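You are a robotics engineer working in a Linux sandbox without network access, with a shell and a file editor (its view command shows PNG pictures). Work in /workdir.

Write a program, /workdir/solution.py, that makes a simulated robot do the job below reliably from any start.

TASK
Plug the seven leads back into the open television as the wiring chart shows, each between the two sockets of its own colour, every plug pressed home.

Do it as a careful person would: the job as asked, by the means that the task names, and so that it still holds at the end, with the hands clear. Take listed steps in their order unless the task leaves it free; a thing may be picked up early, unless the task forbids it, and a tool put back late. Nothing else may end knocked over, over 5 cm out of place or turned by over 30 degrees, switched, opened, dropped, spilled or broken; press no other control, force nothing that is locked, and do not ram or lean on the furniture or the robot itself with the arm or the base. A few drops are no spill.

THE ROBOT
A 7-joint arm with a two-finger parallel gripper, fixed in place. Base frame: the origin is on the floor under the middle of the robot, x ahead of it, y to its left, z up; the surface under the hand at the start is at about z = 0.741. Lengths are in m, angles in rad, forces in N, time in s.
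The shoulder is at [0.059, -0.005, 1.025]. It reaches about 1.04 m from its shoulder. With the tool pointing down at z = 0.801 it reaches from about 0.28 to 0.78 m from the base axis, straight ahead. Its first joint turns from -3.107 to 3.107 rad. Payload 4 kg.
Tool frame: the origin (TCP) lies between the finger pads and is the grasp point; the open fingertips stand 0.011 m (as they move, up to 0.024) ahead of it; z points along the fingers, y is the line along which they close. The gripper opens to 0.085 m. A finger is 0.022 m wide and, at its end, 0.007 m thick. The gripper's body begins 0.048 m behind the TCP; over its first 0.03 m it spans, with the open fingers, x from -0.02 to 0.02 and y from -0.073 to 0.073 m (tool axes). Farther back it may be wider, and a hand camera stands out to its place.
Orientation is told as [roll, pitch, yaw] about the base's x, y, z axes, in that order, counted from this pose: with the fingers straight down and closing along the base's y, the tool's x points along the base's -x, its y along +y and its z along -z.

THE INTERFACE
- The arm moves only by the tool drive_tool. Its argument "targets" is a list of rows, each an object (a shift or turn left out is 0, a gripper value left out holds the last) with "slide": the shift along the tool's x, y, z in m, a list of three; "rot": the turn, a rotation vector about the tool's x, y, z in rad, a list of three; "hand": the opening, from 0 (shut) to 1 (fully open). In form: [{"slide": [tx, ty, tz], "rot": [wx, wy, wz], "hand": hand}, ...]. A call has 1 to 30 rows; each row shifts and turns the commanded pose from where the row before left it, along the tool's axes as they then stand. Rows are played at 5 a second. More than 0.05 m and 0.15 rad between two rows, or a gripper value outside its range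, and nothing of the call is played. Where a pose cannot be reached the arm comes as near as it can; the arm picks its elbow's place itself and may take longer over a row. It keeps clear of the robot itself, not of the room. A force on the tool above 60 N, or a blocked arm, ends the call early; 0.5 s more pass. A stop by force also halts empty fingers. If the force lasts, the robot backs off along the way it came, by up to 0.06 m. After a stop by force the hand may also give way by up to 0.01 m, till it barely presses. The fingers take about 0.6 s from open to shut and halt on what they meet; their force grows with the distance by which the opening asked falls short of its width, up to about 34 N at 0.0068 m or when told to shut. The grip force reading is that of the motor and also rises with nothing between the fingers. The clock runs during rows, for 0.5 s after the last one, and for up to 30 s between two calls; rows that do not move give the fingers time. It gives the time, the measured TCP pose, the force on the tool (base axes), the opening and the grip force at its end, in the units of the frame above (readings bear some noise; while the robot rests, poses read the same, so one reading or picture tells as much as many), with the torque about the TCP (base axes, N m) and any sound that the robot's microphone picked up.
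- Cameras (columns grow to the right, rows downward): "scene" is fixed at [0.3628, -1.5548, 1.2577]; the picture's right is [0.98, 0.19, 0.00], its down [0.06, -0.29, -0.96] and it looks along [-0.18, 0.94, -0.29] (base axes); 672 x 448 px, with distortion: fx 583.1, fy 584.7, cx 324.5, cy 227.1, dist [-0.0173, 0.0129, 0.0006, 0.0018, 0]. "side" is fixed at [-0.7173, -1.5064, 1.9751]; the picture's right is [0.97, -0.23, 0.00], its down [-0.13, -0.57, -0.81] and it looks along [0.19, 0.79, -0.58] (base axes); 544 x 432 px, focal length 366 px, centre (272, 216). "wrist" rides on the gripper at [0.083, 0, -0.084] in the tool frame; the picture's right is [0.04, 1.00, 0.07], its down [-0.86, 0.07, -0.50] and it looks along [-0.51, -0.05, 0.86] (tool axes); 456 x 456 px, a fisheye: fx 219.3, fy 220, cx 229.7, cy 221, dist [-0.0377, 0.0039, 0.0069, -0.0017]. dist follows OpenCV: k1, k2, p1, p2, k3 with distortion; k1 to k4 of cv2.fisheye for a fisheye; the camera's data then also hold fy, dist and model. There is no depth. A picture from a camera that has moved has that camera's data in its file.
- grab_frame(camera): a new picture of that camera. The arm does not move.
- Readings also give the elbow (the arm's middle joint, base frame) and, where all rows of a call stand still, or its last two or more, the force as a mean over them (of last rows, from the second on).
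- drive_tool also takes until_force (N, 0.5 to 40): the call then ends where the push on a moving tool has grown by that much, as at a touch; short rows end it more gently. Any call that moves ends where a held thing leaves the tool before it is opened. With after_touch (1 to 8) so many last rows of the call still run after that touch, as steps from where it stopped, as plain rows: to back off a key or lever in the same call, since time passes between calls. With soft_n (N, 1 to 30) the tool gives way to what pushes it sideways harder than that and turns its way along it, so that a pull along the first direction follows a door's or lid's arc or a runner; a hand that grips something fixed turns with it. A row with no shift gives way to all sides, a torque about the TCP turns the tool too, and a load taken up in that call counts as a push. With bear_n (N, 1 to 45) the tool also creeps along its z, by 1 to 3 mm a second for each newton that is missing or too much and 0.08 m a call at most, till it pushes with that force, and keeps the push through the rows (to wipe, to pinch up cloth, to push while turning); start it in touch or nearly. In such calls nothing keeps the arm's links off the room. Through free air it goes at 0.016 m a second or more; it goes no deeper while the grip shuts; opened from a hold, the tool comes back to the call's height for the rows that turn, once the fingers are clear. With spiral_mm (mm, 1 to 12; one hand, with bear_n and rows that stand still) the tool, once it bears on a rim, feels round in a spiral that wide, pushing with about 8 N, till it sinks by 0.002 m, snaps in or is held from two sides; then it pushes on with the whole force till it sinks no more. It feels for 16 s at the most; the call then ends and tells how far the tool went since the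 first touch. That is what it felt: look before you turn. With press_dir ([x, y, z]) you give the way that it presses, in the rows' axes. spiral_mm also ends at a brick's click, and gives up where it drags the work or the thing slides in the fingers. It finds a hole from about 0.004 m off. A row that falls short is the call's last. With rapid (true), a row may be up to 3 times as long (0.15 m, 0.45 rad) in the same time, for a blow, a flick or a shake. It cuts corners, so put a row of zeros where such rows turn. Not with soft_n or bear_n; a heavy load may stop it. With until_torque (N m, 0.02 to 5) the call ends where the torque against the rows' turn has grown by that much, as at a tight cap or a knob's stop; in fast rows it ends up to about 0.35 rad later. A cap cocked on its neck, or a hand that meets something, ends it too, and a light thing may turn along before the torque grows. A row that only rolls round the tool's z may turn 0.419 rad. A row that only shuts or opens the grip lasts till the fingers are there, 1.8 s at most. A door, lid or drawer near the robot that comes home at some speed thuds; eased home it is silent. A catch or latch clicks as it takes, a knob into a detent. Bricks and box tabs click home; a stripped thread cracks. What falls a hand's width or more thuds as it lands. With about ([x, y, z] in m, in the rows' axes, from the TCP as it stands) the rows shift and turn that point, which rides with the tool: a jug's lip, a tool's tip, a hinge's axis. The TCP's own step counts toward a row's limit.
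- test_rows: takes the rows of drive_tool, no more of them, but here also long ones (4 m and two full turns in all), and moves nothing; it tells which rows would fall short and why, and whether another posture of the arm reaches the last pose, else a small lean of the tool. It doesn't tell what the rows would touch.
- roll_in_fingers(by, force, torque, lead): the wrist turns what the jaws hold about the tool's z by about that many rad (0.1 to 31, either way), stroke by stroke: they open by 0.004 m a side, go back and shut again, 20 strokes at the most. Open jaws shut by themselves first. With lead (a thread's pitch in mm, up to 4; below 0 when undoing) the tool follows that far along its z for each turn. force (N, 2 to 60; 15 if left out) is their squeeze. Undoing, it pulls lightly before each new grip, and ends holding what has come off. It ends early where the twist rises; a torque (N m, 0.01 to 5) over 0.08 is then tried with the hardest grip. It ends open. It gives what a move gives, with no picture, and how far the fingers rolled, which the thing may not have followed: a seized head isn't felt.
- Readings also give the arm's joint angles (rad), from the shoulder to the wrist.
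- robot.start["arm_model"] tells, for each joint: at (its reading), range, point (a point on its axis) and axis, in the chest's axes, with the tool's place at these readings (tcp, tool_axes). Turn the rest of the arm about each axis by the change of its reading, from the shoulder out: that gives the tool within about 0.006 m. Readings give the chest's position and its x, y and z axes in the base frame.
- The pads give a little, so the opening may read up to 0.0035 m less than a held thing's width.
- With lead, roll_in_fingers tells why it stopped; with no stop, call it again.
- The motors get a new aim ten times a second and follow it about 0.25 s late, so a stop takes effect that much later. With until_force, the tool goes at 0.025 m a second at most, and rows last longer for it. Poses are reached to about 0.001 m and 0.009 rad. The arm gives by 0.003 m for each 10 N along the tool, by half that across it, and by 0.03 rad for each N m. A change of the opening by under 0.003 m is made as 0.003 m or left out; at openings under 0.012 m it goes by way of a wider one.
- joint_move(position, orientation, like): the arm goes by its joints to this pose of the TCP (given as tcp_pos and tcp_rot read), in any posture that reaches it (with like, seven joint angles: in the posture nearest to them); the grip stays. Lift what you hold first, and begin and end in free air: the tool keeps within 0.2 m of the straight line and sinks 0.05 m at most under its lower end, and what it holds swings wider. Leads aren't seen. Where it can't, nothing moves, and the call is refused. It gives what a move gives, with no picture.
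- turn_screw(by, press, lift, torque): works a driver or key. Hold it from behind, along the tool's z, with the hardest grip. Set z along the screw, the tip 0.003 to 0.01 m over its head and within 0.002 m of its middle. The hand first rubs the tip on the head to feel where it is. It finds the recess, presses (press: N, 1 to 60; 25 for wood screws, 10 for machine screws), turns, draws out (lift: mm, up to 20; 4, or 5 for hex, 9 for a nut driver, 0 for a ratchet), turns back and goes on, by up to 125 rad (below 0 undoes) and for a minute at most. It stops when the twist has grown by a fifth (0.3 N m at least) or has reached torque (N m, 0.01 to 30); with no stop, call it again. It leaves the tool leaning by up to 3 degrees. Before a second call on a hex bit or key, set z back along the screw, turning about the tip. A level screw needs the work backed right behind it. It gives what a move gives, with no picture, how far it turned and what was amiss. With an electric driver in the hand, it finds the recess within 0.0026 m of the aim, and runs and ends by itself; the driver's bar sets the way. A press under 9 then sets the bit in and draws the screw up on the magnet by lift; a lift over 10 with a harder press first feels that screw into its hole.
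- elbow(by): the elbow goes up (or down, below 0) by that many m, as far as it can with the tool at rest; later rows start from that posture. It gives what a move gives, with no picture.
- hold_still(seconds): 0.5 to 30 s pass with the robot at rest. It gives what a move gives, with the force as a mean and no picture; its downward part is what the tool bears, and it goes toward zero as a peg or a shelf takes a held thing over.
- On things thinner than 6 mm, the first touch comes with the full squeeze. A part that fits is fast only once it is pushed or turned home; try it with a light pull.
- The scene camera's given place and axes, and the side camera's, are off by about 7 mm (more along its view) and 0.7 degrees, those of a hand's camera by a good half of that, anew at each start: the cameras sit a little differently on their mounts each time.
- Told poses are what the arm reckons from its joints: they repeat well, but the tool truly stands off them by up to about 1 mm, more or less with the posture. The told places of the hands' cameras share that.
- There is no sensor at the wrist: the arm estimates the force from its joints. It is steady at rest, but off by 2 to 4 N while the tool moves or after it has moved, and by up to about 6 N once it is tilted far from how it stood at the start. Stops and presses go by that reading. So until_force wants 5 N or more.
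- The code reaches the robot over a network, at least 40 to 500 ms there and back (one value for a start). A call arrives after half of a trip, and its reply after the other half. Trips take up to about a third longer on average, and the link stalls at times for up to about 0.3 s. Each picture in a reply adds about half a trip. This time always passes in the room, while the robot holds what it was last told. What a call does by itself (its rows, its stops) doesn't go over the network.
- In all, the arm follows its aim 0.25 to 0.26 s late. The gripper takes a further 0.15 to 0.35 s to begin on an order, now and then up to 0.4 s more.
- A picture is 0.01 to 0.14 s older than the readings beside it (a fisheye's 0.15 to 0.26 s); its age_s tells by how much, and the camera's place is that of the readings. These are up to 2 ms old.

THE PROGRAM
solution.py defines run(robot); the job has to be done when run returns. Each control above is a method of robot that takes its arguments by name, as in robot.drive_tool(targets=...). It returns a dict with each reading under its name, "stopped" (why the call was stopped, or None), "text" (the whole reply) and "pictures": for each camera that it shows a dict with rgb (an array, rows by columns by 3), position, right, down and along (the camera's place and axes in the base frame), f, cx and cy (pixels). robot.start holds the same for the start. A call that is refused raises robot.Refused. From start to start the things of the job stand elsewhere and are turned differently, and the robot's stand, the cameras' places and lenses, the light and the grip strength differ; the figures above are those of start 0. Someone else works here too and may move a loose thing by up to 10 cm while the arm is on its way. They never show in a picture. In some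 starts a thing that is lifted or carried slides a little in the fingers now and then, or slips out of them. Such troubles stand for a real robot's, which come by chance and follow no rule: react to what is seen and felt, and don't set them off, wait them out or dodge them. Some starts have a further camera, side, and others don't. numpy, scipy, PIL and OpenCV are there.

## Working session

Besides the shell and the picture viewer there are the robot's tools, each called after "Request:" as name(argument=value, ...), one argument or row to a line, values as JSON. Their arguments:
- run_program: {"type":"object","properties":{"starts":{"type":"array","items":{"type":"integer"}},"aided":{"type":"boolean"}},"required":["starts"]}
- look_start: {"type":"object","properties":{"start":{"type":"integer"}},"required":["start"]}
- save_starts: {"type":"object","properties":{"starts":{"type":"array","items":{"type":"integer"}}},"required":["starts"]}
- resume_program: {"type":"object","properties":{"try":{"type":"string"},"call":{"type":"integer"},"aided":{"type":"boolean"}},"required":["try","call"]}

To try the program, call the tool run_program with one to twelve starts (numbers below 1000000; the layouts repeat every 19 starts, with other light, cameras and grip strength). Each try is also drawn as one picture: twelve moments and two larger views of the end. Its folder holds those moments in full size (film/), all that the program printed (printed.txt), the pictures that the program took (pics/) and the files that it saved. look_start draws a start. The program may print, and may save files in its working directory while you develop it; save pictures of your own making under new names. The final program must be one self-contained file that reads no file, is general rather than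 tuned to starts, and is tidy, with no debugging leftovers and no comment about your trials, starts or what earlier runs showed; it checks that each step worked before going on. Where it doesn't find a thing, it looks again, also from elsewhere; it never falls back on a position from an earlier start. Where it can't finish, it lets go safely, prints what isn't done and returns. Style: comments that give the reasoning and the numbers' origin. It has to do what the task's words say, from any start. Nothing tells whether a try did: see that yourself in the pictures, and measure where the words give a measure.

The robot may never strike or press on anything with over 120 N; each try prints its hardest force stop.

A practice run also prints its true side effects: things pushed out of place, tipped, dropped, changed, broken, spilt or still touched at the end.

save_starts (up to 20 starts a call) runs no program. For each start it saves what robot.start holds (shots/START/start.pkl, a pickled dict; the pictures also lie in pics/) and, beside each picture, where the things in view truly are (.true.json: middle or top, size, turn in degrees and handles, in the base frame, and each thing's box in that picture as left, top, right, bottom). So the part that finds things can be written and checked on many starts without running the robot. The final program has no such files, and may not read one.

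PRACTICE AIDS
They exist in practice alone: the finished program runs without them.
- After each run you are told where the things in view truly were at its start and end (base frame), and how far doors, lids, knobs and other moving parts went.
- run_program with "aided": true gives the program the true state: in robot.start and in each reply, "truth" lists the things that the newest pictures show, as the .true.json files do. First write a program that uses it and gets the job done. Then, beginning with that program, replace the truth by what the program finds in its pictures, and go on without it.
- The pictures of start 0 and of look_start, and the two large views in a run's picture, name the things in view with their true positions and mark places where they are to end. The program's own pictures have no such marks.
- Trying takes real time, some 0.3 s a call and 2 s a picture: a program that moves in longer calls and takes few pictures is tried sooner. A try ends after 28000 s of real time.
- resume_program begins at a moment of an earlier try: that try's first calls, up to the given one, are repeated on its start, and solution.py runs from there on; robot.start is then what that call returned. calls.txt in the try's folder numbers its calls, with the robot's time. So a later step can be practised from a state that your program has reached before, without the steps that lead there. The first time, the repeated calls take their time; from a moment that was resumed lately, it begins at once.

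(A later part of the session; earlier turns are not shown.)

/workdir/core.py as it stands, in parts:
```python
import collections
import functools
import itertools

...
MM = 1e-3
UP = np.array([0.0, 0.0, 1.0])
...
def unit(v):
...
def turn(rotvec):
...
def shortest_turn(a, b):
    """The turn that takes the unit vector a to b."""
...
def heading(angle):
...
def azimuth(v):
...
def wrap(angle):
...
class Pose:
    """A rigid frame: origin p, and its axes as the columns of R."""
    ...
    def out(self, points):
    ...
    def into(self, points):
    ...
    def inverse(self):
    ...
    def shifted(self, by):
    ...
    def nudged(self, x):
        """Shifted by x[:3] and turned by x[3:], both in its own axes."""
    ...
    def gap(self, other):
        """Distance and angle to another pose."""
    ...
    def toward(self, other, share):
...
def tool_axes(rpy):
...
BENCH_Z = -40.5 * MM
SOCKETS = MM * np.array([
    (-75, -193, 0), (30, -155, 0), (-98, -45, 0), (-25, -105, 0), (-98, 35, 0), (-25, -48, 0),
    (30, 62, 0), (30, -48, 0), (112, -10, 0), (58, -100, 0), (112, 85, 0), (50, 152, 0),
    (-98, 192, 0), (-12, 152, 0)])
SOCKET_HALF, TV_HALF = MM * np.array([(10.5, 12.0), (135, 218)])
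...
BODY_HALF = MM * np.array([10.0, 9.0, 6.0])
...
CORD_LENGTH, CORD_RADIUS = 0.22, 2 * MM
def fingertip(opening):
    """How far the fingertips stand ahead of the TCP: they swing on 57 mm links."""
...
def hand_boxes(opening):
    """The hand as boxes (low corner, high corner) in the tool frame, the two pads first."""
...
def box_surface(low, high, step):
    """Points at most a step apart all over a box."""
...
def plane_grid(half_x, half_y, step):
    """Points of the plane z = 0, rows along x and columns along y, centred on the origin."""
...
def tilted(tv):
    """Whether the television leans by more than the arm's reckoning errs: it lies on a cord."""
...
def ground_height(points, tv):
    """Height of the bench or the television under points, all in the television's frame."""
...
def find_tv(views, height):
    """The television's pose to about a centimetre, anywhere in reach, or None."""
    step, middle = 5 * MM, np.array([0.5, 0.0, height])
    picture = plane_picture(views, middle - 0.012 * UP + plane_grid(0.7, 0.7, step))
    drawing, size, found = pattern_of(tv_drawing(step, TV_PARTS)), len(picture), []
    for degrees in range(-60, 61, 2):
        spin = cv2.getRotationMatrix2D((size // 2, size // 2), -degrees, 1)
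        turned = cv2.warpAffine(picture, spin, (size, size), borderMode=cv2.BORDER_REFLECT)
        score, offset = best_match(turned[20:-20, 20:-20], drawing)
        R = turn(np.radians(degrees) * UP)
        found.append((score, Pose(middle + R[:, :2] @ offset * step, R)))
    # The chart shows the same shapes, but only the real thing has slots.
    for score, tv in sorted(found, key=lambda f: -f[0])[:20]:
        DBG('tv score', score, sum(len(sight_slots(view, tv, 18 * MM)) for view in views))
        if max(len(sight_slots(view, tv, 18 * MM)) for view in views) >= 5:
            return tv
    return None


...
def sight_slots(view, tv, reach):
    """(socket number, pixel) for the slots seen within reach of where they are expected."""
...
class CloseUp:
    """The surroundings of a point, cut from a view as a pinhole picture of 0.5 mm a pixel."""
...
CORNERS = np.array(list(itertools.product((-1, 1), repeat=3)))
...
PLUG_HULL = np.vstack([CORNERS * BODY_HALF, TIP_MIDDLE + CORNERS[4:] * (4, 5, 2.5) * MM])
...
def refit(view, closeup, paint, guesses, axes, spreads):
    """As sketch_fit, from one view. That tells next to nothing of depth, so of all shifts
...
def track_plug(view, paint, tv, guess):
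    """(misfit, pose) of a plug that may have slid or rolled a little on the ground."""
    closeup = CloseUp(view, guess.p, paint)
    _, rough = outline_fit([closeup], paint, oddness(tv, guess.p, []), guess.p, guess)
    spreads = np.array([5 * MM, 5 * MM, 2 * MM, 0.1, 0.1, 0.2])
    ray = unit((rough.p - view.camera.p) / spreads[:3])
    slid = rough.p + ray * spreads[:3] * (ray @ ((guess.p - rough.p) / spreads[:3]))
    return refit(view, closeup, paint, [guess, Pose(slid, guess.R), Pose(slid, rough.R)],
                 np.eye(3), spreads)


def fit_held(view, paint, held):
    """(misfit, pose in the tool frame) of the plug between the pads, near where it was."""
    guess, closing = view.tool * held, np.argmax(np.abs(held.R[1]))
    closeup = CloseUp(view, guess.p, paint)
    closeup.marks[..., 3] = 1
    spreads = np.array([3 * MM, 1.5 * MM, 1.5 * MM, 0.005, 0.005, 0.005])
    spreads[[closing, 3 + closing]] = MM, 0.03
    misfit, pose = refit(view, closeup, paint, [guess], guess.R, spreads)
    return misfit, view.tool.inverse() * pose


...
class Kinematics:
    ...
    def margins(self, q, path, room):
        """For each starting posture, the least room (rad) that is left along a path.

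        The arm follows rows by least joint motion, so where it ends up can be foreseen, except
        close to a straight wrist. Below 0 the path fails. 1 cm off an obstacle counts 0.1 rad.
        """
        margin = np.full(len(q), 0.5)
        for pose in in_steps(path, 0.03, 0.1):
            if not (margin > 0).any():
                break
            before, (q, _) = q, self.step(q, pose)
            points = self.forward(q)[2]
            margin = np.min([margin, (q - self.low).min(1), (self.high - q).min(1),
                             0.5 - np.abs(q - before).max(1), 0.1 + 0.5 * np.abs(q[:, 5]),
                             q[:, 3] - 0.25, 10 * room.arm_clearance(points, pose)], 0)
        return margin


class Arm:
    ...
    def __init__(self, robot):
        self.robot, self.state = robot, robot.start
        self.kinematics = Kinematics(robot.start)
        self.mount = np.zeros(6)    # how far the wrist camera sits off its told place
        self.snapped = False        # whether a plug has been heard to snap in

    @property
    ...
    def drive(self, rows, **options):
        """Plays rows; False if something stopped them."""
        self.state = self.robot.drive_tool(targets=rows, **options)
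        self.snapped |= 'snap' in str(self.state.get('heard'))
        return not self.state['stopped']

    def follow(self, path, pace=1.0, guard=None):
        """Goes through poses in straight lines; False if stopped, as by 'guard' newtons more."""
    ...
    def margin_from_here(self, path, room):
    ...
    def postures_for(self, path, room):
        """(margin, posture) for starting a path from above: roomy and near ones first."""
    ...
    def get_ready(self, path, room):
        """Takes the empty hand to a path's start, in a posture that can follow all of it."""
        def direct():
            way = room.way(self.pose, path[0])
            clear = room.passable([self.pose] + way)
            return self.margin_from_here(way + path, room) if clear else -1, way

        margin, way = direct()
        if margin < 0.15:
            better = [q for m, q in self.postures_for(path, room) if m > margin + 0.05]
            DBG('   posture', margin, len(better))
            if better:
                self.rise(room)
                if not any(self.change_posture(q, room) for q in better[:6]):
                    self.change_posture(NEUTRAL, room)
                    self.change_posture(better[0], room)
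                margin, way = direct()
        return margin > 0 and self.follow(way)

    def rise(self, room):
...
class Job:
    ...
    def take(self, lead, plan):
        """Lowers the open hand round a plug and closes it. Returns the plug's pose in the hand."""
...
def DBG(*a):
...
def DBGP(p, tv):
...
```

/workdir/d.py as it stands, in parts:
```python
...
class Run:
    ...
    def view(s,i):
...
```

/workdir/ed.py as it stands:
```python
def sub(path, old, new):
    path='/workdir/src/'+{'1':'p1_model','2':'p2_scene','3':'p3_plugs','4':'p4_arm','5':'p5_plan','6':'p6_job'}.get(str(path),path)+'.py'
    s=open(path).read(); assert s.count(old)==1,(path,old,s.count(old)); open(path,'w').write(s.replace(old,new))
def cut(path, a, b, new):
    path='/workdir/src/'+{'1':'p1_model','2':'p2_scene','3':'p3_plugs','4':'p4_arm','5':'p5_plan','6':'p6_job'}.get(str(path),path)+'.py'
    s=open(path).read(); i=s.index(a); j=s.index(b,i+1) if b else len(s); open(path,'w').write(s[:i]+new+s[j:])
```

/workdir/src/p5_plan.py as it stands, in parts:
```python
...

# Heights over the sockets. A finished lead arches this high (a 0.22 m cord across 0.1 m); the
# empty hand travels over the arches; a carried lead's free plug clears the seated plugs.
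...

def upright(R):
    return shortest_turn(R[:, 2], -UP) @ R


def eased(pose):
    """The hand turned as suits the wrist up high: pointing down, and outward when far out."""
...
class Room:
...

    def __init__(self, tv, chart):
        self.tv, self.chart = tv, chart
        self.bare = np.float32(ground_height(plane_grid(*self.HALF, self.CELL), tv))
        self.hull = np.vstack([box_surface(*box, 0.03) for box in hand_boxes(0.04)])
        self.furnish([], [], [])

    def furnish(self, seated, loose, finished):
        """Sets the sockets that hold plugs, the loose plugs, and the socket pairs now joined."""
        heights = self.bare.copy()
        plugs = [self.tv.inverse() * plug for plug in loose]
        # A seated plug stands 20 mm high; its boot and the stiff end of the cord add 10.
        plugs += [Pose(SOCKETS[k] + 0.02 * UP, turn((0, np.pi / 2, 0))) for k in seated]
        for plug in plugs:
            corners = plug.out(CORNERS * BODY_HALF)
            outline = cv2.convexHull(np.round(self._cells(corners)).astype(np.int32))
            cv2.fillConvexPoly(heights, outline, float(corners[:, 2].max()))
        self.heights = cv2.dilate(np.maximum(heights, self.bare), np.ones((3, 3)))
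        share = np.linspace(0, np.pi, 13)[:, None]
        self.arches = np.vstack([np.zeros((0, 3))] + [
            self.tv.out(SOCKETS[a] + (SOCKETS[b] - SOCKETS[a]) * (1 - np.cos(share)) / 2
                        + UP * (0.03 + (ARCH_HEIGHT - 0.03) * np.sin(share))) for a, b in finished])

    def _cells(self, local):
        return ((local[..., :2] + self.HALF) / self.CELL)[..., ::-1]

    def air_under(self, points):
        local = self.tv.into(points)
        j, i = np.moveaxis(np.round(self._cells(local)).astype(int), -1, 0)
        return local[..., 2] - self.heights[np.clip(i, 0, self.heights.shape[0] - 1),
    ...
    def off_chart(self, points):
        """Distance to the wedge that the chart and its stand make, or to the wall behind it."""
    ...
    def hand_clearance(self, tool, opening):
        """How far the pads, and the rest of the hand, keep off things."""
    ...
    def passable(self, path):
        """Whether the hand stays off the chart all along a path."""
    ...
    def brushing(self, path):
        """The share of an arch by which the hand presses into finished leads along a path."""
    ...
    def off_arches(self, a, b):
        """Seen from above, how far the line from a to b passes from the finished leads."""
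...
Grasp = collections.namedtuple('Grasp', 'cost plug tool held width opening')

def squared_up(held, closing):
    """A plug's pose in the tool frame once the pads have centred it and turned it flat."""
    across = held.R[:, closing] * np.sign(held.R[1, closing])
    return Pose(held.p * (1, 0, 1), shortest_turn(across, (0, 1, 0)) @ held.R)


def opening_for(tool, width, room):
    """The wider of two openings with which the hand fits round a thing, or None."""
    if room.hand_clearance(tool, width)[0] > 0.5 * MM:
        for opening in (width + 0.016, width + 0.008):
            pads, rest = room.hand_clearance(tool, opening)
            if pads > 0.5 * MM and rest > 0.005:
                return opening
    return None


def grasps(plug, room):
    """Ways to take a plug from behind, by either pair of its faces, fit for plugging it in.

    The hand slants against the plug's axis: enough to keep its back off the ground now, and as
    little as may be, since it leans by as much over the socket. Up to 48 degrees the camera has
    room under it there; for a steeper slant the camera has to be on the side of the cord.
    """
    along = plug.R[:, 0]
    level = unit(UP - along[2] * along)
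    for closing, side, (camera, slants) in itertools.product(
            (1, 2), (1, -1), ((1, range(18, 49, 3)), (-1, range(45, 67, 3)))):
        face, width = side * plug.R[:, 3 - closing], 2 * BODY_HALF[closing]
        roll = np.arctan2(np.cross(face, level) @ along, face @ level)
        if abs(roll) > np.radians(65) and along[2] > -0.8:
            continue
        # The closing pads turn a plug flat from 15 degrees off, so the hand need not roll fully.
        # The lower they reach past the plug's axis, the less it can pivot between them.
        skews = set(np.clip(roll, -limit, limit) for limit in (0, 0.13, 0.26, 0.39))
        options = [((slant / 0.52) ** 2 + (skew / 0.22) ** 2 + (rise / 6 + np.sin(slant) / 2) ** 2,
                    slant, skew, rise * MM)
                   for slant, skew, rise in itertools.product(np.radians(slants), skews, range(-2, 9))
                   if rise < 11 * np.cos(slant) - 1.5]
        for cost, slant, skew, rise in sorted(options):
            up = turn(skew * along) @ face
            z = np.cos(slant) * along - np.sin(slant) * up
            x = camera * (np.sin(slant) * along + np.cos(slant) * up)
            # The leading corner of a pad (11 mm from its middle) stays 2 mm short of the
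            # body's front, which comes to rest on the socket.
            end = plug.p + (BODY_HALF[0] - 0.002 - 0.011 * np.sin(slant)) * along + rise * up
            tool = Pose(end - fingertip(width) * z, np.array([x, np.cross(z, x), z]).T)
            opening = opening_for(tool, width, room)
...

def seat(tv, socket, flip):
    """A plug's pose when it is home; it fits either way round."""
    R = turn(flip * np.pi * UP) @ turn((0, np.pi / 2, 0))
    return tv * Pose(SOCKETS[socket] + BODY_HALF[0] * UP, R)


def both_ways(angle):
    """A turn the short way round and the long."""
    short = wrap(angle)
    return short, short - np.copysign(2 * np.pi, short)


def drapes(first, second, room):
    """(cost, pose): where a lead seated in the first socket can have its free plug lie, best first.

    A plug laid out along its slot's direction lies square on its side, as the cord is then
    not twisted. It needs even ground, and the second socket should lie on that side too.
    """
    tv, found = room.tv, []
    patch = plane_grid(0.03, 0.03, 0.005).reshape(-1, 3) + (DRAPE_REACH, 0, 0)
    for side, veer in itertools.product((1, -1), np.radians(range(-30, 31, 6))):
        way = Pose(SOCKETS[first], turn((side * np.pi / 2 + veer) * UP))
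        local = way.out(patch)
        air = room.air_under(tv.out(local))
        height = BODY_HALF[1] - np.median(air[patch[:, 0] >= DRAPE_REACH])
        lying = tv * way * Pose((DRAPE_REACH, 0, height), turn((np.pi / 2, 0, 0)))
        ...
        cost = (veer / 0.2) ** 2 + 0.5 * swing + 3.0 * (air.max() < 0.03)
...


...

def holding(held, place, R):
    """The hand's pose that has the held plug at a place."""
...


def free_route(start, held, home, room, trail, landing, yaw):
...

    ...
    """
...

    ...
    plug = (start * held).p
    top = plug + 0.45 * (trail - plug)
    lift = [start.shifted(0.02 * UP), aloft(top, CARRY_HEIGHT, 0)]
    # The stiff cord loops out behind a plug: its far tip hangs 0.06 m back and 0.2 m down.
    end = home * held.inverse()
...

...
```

```bash
cd /workdir && cat > /tmp/e1.py <<'E'
import sys; sys.path.insert(0,'/workdir')
from ed import *
# ---- p2
sub(2,"""        if max(len(sight_slots(view, tv, 18 * MM)) for view in views) >= 5:
""","""        if sum(sorted(len(sight_slots(view, tv, 18 * MM)) for view in views)[-2:]) >= 7:
""")
# ---- p3
sub(3,"[5 * MM, 5 * MM, 2 * MM, 0.1, 0.1, 0.2]","[5 * MM, 5 * MM, MM, 0.08, 0.08, 0.2]")
cut(3,"def fit_held",None,'''def closing_axis(held):
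    """Which of a held plug's axes the pads close along."""
    return np.argmax(np.abs(held.R[1]))


def squared_up(held, closing):
    """A plug's pose in the tool frame once the pads have centred it and turned it flat."""
    across = held.R[:, closing] * np.copysign(1, held.R[1, closing])
    return Pose(held.p * (1, 0, 1), shortest_turn(across, (0, 1, 0)) @ held.R)


def fit_held(view, paint, held, doubt):
    """The pose, in the tool frame, of the plug between the pads; 'doubt' widens the search."""
    guess, closing = view.tool * held, closing_axis(held)
    closeup = CloseUp(view, guess.p, paint)
    closeup.marks[..., 3] = 1
    spreads = np.array([3 * MM * doubt, 1.5 * MM * doubt, 1.5 * MM * doubt, 0.005, 0.005, 0.005])
    spreads[[closing, 3 + closing]] = MM, 0.03 * doubt
    misfit, pose = refit(view, closeup, paint, [guess], guess.R, spreads)
    return squared_up(view.tool.inverse() * pose, closing)


''')
# ---- p4
sub(4,"""        self.snapped = False        # whether a plug has been heard to snap in
""","""        self.sounds = ''            # what has been heard lately
""")
sub(4,"""        self.snapped |= 'snap' in str(self.state.get('heard'))
""","""        self.sounds += str(self.state.get('heard') or '')
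""")
sub(4,"if not (margin > 0).any():","if not (margin > -0.05).any():")
sub(4,"""            better = [q for m, q in self.postures_for(path, room) if m > margin + 0.05]
""","""            better = [q for m, q in self.postures_for(path, room) if m > 1.3 * margin]
""")
sub(4,"""        return margin > 0 and self.follow(way)
""","""        # The arm has a joint to spare, with which it gets round a limit that it only grazes.
        return margin > -0.05 and self.follow(way)
""")
# ---- p5
cut(5,"    def __init__(self, tv, chart):","    def _cells",'''    def __init__(self, tv, chart):
        self.tv, self.chart = tv, chart
        self.bare = np.float32(ground_height(plane_grid(*self.HALF, self.CELL), tv))
        self.hull = np.vstack([box_surface(*box, 0.03) for box in hand_boxes(0.04)])
        self.furnish([])

    def furnish(self, leads, in_hand=None, without=()):
        """Puts in the leads, but not the cord of the one in hand, nor the plugs 'without'."""
        heights, cords = self.bare.copy(), [np.zeros((0, 3))]
        for lead in leads:
            plugs = [self.tv.inverse() * plug for plug in lead.loose if plug not in without]
            if lead.done:
                cords.append(arch(*(SOCKETS[lead.sockets] + 0.03 * UP), ARCH_HEIGHT * UP))
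            elif lead.seated and plugs and lead is not in_hand:
                # With one end loose the arch is lower, and may have fallen to either side.
                a, b = SOCKETS[lead.seated[0]] + 0.045 * UP, plugs[0].out((-0.03, 0, 0))
                aside = 0.03 * unit(np.cross(b - a, UP))
                cords += [arch(a, b, 0.04 * UP + k * aside) for k in (-1, 0, 1)]
            # A seated plug stands 20 mm high; its boot and the stiff end of the cord add 10.
            plugs += [Pose(SOCKETS[k] + 0.02 * UP, attitude(0, np.pi / 2)) for k in lead.seated]
            for plug in plugs:
                corners = plug.out(CORNERS * BODY_HALF)
                outline = cv2.convexHull(np.round(self._cells(corners)).astype(np.int32))
                cv2.fillConvexPoly(heights, outline, float(corners[:, 2].max()))
        self.heights = cv2.dilate(np.maximum(heights, self.bare), np.ones((3, 3)))
        self.arches = self.tv.out(np.vstack(cords))

''')
cut(5,"# Heights over the sockets.","def upright",'''# Heights over the sockets: the empty hand travels over the finished leads, and a carried lead's
# free plug clears the seated plugs.
TRAVEL_HEIGHT, CARRY_HEIGHT = 0.17, 0.25
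# A finished lead arches this high over its plugs: a 0.22 m cord across about 0.1 m.
ARCH_HEIGHT = 0.08
# A plug is brought to a stand this far over the place where it is to go.
HOVER = 0.03


def attitude(yaw, pitch, roll=0.0):
    """A plug's axes; a pitch above 0 puts its tip down."""
    return Rotation.from_euler('ZYX', (yaw, pitch, roll)).as_matrix()


def arch(a, b, bulge):
    angle = np.linspace(0, np.pi, 13)[:, None]
    return a + (b - a) * (1 - np.cos(angle)) / 2 + bulge * np.sin(angle)


''')
cut(5,"def squared_up","def seat(",'''def opening_for(tool, width, room):
    """The wider of two openings with which the hand fits round a plug or a cord, or None.

    A plug may roll as the hand comes down, so both leave room for its 22 mm diagonal.
    """
    if room.hand_clearance(tool, width)[0] > 0.5 * MM:
        for opening in (0.034, 0.027) if width > 0.01 else (0.024, 0.016):
            pads, rest = room.hand_clearance(tool, opening)
            if pads > 0.5 * MM and rest > 0.005:
                return opening
    return None


def hand_behind(plug, face, width, camera, slant, skew, swivel, rise):
    """The hand's pose on a plug: slanted against its axis toward a face, skewed about that axis,
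    swivelled to the side, and with the middle of the fingertips 'rise' over the axis.
    """
    up = turn(skew * plug.R[:, 0]) @ face
    along = turn(swivel * up) @ plug.R[:, 0]
    z = np.cos(slant) * along - np.sin(slant) * up
    x = camera * (np.sin(slant) * along + np.cos(slant) * up)
    # The leading corner of a pad (11 mm from its middle) stays 2.5 mm short of the body's
    # front, which comes to rest on the socket.
    end = plug.p + (BODY_HALF[0] - 0.0025 - 0.011 * np.sin(slant)) * along + rise * up
    return Pose(end - fingertip(width) * z, np.array([x, np.cross(z, x), z]).T)


def grasps(plug, room):
    """Ways to take a plug from behind, by either pair of its faces, fit for plugging it in.

    The hand slants against the plug's axis: enough to keep its back off the ground now, and as
    little as may be, since it leans by as much over the socket. Up to 48 degrees the camera has
    room under it there; for a steeper slant the camera has to be on the side of the cord.
    """
    along = plug.R[:, 0]
    level = unit(UP - along[2] * along)
    for closing, side, (camera, least, most) in itertools.product(
            (1, 2), (1, -1), ((1, 18, 33), (1, 36, 48), (-1, 45, 66))):
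        face, width = side * plug.R[:, 3 - closing], 2 * BODY_HALF[closing]
        roll = np.arctan2(np.cross(face, level) @ along, face @ level)
        if abs(roll) > np.radians(65) and along[2] > -0.8:
            continue
        # The closing pads turn a plug flat, most readily onto its broad faces, so the hand need
        # not roll fully. The lower they reach past its axis, the less it can pivot between them.
        play = 0.39 if closing == 1 else 0.7
        skews = {np.clip(roll, -limit, limit) for limit in np.linspace(0, play, 4)}
        options = sorted(
            ((slant / 0.52) ** 2 + 3 * (skew / play) ** 2 + (swivel / 0.18) ** 2, slant, skew, swivel)
            for slant in np.radians(range(least, most + 1, 3))
            for skew in skews for swivel in (0, 0.24, -0.24))
        best = None
        for cost, slant, skew, swivel in options:
            for rise in np.arange(np.floor(11 * np.cos(slant) - 1.5), -2.5, -1) * MM:
                tool = hand_behind(plug, face, width, camera, slant, skew, swivel, rise)
                opening = (best is None or cost < best.cost) and opening_for(tool, width, room)
                if not opening:
                    break
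                total = cost + (rise / 0.006 + np.sin(slant) / 2) ** 2 + 1.0 * (opening < 0.03)
                if best is None or total < best.cost:
                    held = squared_up(tool.inverse() * plug, closing)
                    best = Grasp(total, plug, tool, held, width, opening)
        if best:
            yield best


def hauls(plug, room):
    """Ways to take a plug, or the cord behind it, from above, only to lay it somewhere better."""
    options = sorted(
        (150 * abs(ahead) + (swivel / 0.35) ** 2 * (1 + min(plug.R[2, 0], 0)) + abs(tilt)
         + 300 * (0.005 - dip), ahead, swivel, tilt, dip)
        for ahead, swivel, tilt, dip in itertools.product(
            (0, 0.005, 0.01, -0.028), (0, 0.3, -0.3, 0.6, -0.6, 0.9, -0.9), (0, 0.35, -0.35),
            (0.005, 0.003, 0.001, -0.001)) if ahead >= 0 or dip > 0)
    for flip in (0, np.pi):
        for cost, ahead, swivel, tilt, dip in options:
            yaw = azimuth(plug.R[:, 0]) + swivel + flip
            hand = eased(Pose(plug.out((ahead, 0, 0)), tool_axes((0, 0, yaw))))
            hand = hand.nudged([0, 0, 0, 0, tilt, 0])
            width = 2 * (CORD_RADIUS if ahead < 0 else BODY_HALF[2])
            tool = hand.shifted(-dip * UP - fingertip(width) * hand.R[:, 2])
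            opening = opening_for(tool, width, room)
            if opening:
                yield Grasp(cost, plug, tool, tool.inverse() * plug, width, opening)
                break


''')
cut(5,"def seat(","def both_ways",'''def seat(tv, socket, flip):
    """A plug's pose when it is home; it fits either way round."""
    return tv * Pose(SOCKETS[socket] + BODY_HALF[0] * UP, attitude(flip * np.pi, np.pi / 2))


''')
cut(5,"def drapes(","def holding",'''def awkwardness(lying, room):
    """How badly a place suits a loose plug. It should be even, on the bench (which may end 2 cm
    in front of the television), in easy reach and away from the chart.
    """
    patch = lying.p + plane_grid(0.03, 0.03, 0.005) @ turn(azimuth(lying.R[:, 0]) * UP).T
    air = room.air_under(patch)
    return (6 * np.mean(air < air.max() - 0.005) + 1.0 * (np.ptp(air) > 0.005)
            + 150 * max(-0.095 - room.tv.into(lying.p)[0], 0)
            + 20 * max(abs(np.hypot(*lying.p[:2]) - 0.53) - 0.15, 0)
            + 100 * max(0.05 - room.off_chart(patch).min(), 0))


def put_on_ground(plug, room):
    return plug.shifted(-room.air_under(plug.out(PLUG_HULL)).min() * UP)


# Where the free plug of a carried lead is to touch down, and the pose that it comes to rest in.
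Drape = collections.namedtuple('Drape', 'cost landing lying')


def drapes(first, second, fall, room):
    """Ways to lay a lead out from the first socket toward a side of the television.

    Laid out along the slot, the cord is not twisted. Its arch falls away from the leaning hand,
    to the side 'fall' of the x axis. As it is springy, it then draws the free plug back to
    0.16 m, or to the television's edge, and turns it (figures measured on these leads).
    """
    tv, socket = room.tv, SOCKETS[first]
    for side, veer in itertools.product((1, -1), np.radians(range(-30, 31, 6))):
        way = tv * Pose(socket, turn((side * np.pi / 2 + veer) * UP))
        edge = (TV_HALF[1] - side * socket[1]) / np.cos(veer)
        aside = -fall * side * np.interp(edge, (0.12, 0.16), (0.045, 0.025))
        pitch = np.interp(edge, (0.05, 0.105, 0.135), (0.14, 0.31, 0.45))
        lying = way * Pose((np.clip(edge + 0.03, 0.16, 0.205), aside, 0), attitude(-9 * aside, pitch))
        swing = abs(wrap(azimuth(way.into(tv.out(SOCKETS[second])))))
        cost = (veer / 0.2) ** 2 + 0.3 * swing + 5.0 * (edge > 0.18) + awkwardness(lying, room)
        cost += 100 * max(0.04 - room.off_arches(way.p, way.out((0.2, 0, 0))), 0)
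        # The plug touches down 45 mm beyond the cord's reach and is then drawn into line.
        yield Drape(cost, way.out((0.245, 0, BENCH_Z + BODY_HALF[1])), put_on_ground(lying, room))


def perches(first, room):
    """(cost, pose): where the hand can lay a plug whose cord is anchored in the first socket."""
    anchor = room.tv.out(SOCKETS[first])
    for angle, radius in itertools.product(np.radians(range(0, 360, 12)), (0.14, 0.17, 0.2)):
        lying = Pose(anchor + radius * heading(angle), turn(angle * UP))
        # The springy cord is at ease with the plug about 0.16 m out.
        cost = awkwardness(lying, room) + ((radius - 0.16) / 0.03) ** 2
        yield cost + 100 * max(0.04 - room.off_arches(anchor, lying.p), 0), lying


def berths(near, room):
    """(cost, pose): where a free lead can be laid out beside the television, by one plug."""
    strip = plane_grid(0.15, 0.03, 0.005) - (0.12, 0, 0)
    for (x, yaw), y, side in itertools.product(((0.16, 0), (0.2, 0), (-0.06, np.pi)),
                                               (0.3, 0.33, 0.36, 0.39), (1, -1)):
        lying = room.tv * Pose((x, side * y, BENCH_Z + BODY_HALF[2]), turn(yaw * UP))
        crowded = room.air_under(lying.out(strip)).min() < 0
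        yield 5 * np.linalg.norm(lying.p - near) + 2.0 * crowded + awkwardness(lying, room), lying


def pinning_corner(lead, tv):
    """The corner of the television that rests on a lead's cord, or None."""
    if tilted(tv) and len(lead.loose) == 2:
        corner = np.append(TV_HALF * np.sign(tv.R[2, :2]), BENCH_Z)
        line = tv.into(np.linspace(lead.loose[0].p, lead.loose[1].p, 30))
        under = (np.abs(line[:, :2]) < TV_HALF + 0.01).all(1) & (line[:, 1] * corner[1] > 0)
        if under.any():
            return tv.out(np.copysign(corner, line[under].mean(0)))
    return None


''')
sub(5,"""    top = plug + 0.45 * (trail - plug)
""","""    top = plug + 0.45 * (trail - plug)
    top[:2] = unit(top[:2]) * np.clip(np.hypot(*top[:2]), 0.3, 0.75)
""")
s=open('/workdir/src/p5_plan.py').read().rstrip()+'''


def dragging_route(start, held, home, yaw):
    """The hand's way with a plug straight over the bench, in the same three stretches."""
    end = home * held.inverse()
    unturned = Pose(end.p, turn(-yaw * UP) @ end.R)
    route = [(start.toward(unturned, s), turn(s * yaw * UP)) for s in np.linspace(0, 1, 5)]
    return [], [], [Pose(pose.p + 0.02 * UP, spin @ pose.R) for pose, spin in route]


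# A plug's way to the pose 'home': in a socket or, with no socket, on the ground. 'lying' is where
# the lead's other plug will then lie, if it is free.
Plan = collections.namedtuple('Plan', 'cost grasp socket home lying route')

# Laying a plug down elsewhere is a detour, priced above all sound ways of plugging it in.
DETOUR = 12


def path_of(plan):
    """All the hand's way, from over the plug to its place and up again."""
    tool, end = plan.grasp.tool, plan.home * plan.grasp.held.inverse()
    route = sum(plan.route(tool, plan.grasp.held, plan.home), [])
    return [tool.shifted(0.06 * UP), tool] + route + [end, end.shifted(0.04 * UP)]


def far_end(plug):
    """Where the other plug of a straight lead lies."""
    return plug.nudged([-CORD_LENGTH - 0.028, 0, 0, 0, 0, np.pi])


class Planner:
    """Chooses how the next plug of one lead is taken and where it goes."""

    def __init__(self, arm, room, leads, lead):
        self.arm, self.room, self.leads, self.lead = arm, room, leads, lead
        self.drapes = {}

    def routes(self, cost, grasp, socket, home, drape=None):
        """The plans that bring a grasped plug to a pose, one for each way of turning."""
        lead, tool, end = self.lead, grasp.tool, home * grasp.held.inverse()
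        for yaw in both_ways(azimuth(upright(end.R)[:, 0]) - azimuth(upright(tool.R)[:, 0])):
            plan = Plan(cost + grasp.cost + 0.2 * abs(yaw), grasp, socket, home, None, None)
            if lead.seated:
                anchor = self.room.tv.out(SOCKETS[lead.seated[0]])
                for orbit in both_ways(azimuth(home.p - anchor) - azimuth(tool.p - anchor)):
                    # An arch swung round is twisted by twice that angle, less the plug's turn.
                    twist = ((2 * orbit - yaw) / 4) ** 2 + 3 * max(abs(orbit) - np.pi, 0)
                    yield plan._replace(cost=plan.cost + twist, route=functools.partial(
                        tethered_route, anchor=anchor, orbit=orbit, yaw=yaw))
            elif drape:
                others = [other.p for other in lead.loose if other is not grasp.plug]
                trail = others[0] if others else (tool * grasp.held).out((-CORD_LENGTH / 2, 0, 0))
                yield plan._replace(lying=drape.lying, route=functools.partial(
                    free_route, room=self.room, trail=trail, landing=drape.landing, yaw=yaw))
            else:
                yield plan._replace(lying=far_end(home),
                                    route=functools.partial(dragging_route, yaw=yaw))

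    def drape(self, first, fall):
        """The best way to lay the lead out from a first socket, the second plug's turn included."""
        if (first, fall) not in self.drapes:
            second = sum(self.lead.sockets) - first
            drape = min(drapes(first, second, fall, self.room), key=lambda way: way.cost)
            later = copy.copy(self.lead)
            later.seated, later.loose, later.misses = [first], [drape.lying], 0
            leads = [later if lead is self.lead else lead for lead in self.leads]
            sequel = drape.cost < DETOUR and Planner(
                self.arm, copy.copy(self.room), leads, later).plan(detours=False)
            # The forecast is rough, so it counts half.
            cost = drape.cost + 0.5 * (min(sequel.cost, DETOUR) if sequel else DETOUR) - 3
            DBG('    drape', SOCKETS[first], fall, drape.cost, sequel and sequel.cost)
            self.drapes[first, fall] = drape._replace(cost=cost)
        return self.drapes[first, fall]

    def to_sockets(self, ways):
        tv, free = self.room.tv, [k for k in self.lead.sockets if k not in self.lead.seated]
        for socket, grasp, flip in itertools.product(free, ways, (0, 1)):
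            home = seat(tv, socket, flip)
            if self.lead.seated:
                yield from self.routes(0, grasp, socket, home)
                continue
            pointing = (home * grasp.held.inverse()).R[:, 2] @ tv.R[:, 0]
            falls = [fall for fall in (1, -1) if fall * pointing > -0.1]
            drape = max((self.drape(socket, fall) for fall in falls), key=lambda way: way.cost)
            yield from self.routes(drape.cost + len(falls) - 1, grasp, socket, home, drape)

    def laid(self, grasp, place):
        """The pose in which the hand can let go of a grasped plug at a place on the ground."""
        _, pitch, roll = Rotation.from_matrix(grasp.plug.R).as_euler('ZYX')
        R = attitude(azimuth(place.R[:, 0]), np.clip(pitch, 0, 0.5), roll)
        home = put_on_ground(Pose(place.p, R), self.room)
        pads, rest = self.room.hand_clearance(home * grasp.held.inverse(), grasp.width + 0.01)
        return home.shifted(np.clip(0.002 - min(pads, rest - 0.003), 0.002, 0.03) * UP)

    def to_ground(self, ways):
        """Plans that lay a plug where it is easy to take."""
        lead, room = self.lead, self.room
        round_anchor = list(perches(lead.seated[0], room)) if lead.seated else None
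        for grasp in ways:
            places = [(cost + 4.0 * (place.gap(grasp.plug)[0] < 0.04), place)
                      for cost, place in round_anchor or berths(grasp.tool.p, room)]
            for cost, place in sorted(places, key=lambda place: place[0])[:12]:
                drape = Drape(0, far_end(place).out((0.045, 0, 0)), far_end(place))
                yield from self.routes(DETOUR + cost, grasp, None, self.laid(grasp, place), drape)

    def out_from_under(self, corner, ways):
        """Plans that peel a cord out from under a corner of the television.

        The closer the pull is to the diagonal, the less it turns the television.
        """
        diagonal = azimuth(corner - self.room.tv.p)
        for grasp, veer in itertools.product(ways, np.arange(0, 1.1, 0.25)):
            angle = diagonal + np.copysign(veer, wrap(azimuth(grasp.plug.p - corner) - diagonal))
            place = Pose(corner + (CORD_LENGTH + 0.02) * heading(angle), turn(angle * UP))
            cost = 4 * veer + awkwardness(place, self.room) - 30 * grasp.plug.gap(Pose(corner, place.R))[0]
            yield from self.routes(cost, grasp, None, self.laid(grasp, place))

    def choose(self, plans, margin_of):
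        """The cheapest plan that the hand has room for and the arm can follow, or None."""
        room, misses, best = self.room, self.lead.misses, None
        # What has failed is not simply done again: each miss blurs the costs some more.
        random = np.random.default_rng(misses)
        blur = collections.defaultdict(lambda: random.uniform(0, min(0.7 * misses, 4)))
        plans = [plan._replace(cost=plan.cost + blur[id(plan.grasp)] + blur[id(plan.home)]
                               + (plan.socket is not None) * min(misses, 4)) for plan in plans]
        for plan in sorted(plans, key=lambda plan: plan.cost)[:300]:
            if best and plan.cost > best.cost - 0.1:
                break
            path = path_of(plan)
            if room.hand_clearance(path[-2], plan.grasp.width + 0.01)[1] < 0.003:
                continue
            cost = plan.cost + 2 * room.brushing(path)
            if (best is None or cost < best.cost) and room.passable(path):
                margin = margin_of(path)
                cost += 15 * max(0.2 - margin, 0)
                if margin > 0.04 and (best is None or cost < best.cost):
                    best = plan._replace(cost=cost)
                    DBG('    option', cost, 'margin', margin, 'brush', room.brushing(path))
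        DBGP(best, room.tv)
        return best

    def plan(self, detours=True):
        """The best plan for the empty hand, or None."""
        lead, room, firm, rough = self.lead, self.room, [], []
        for plug in lead.loose:
            room.furnish(self.leads, lead, [plug])
            firm += grasps(plug, room)
            rough += hauls(plug, room) if detours else []
        room.furnish(self.leads, lead, lead.loose)
        firm, rough = ([way for way in ways if self.arm.postures_for([way.tool], room)]
                       for ways in (firm, rough))
        corner = pinning_corner(lead, room.tv)
        if corner is not None:
            plans = self.out_from_under(corner, rough + firm)
        else:
            plans = [*self.to_sockets(firm), *(self.to_ground(rough + firm) if detours else [])]
        return self.choose(
            plans, lambda path: max([-1] + [m for m, _ in self.arm.postures_for(path, room)]))

    def plan_on(self, plans):
        """The best of these plans for the hand that already holds the plug, or None."""
        return self.choose(plans, lambda path: self.arm.margin_from_here(path[2:], self.room))


'''
open('/workdir/src/p5_plan.py','w').write(s)
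sub(1,"import collections\n","import collections\nimport copy\n")
E
python3 /tmp/e1.py
```

```text
(no output)
```

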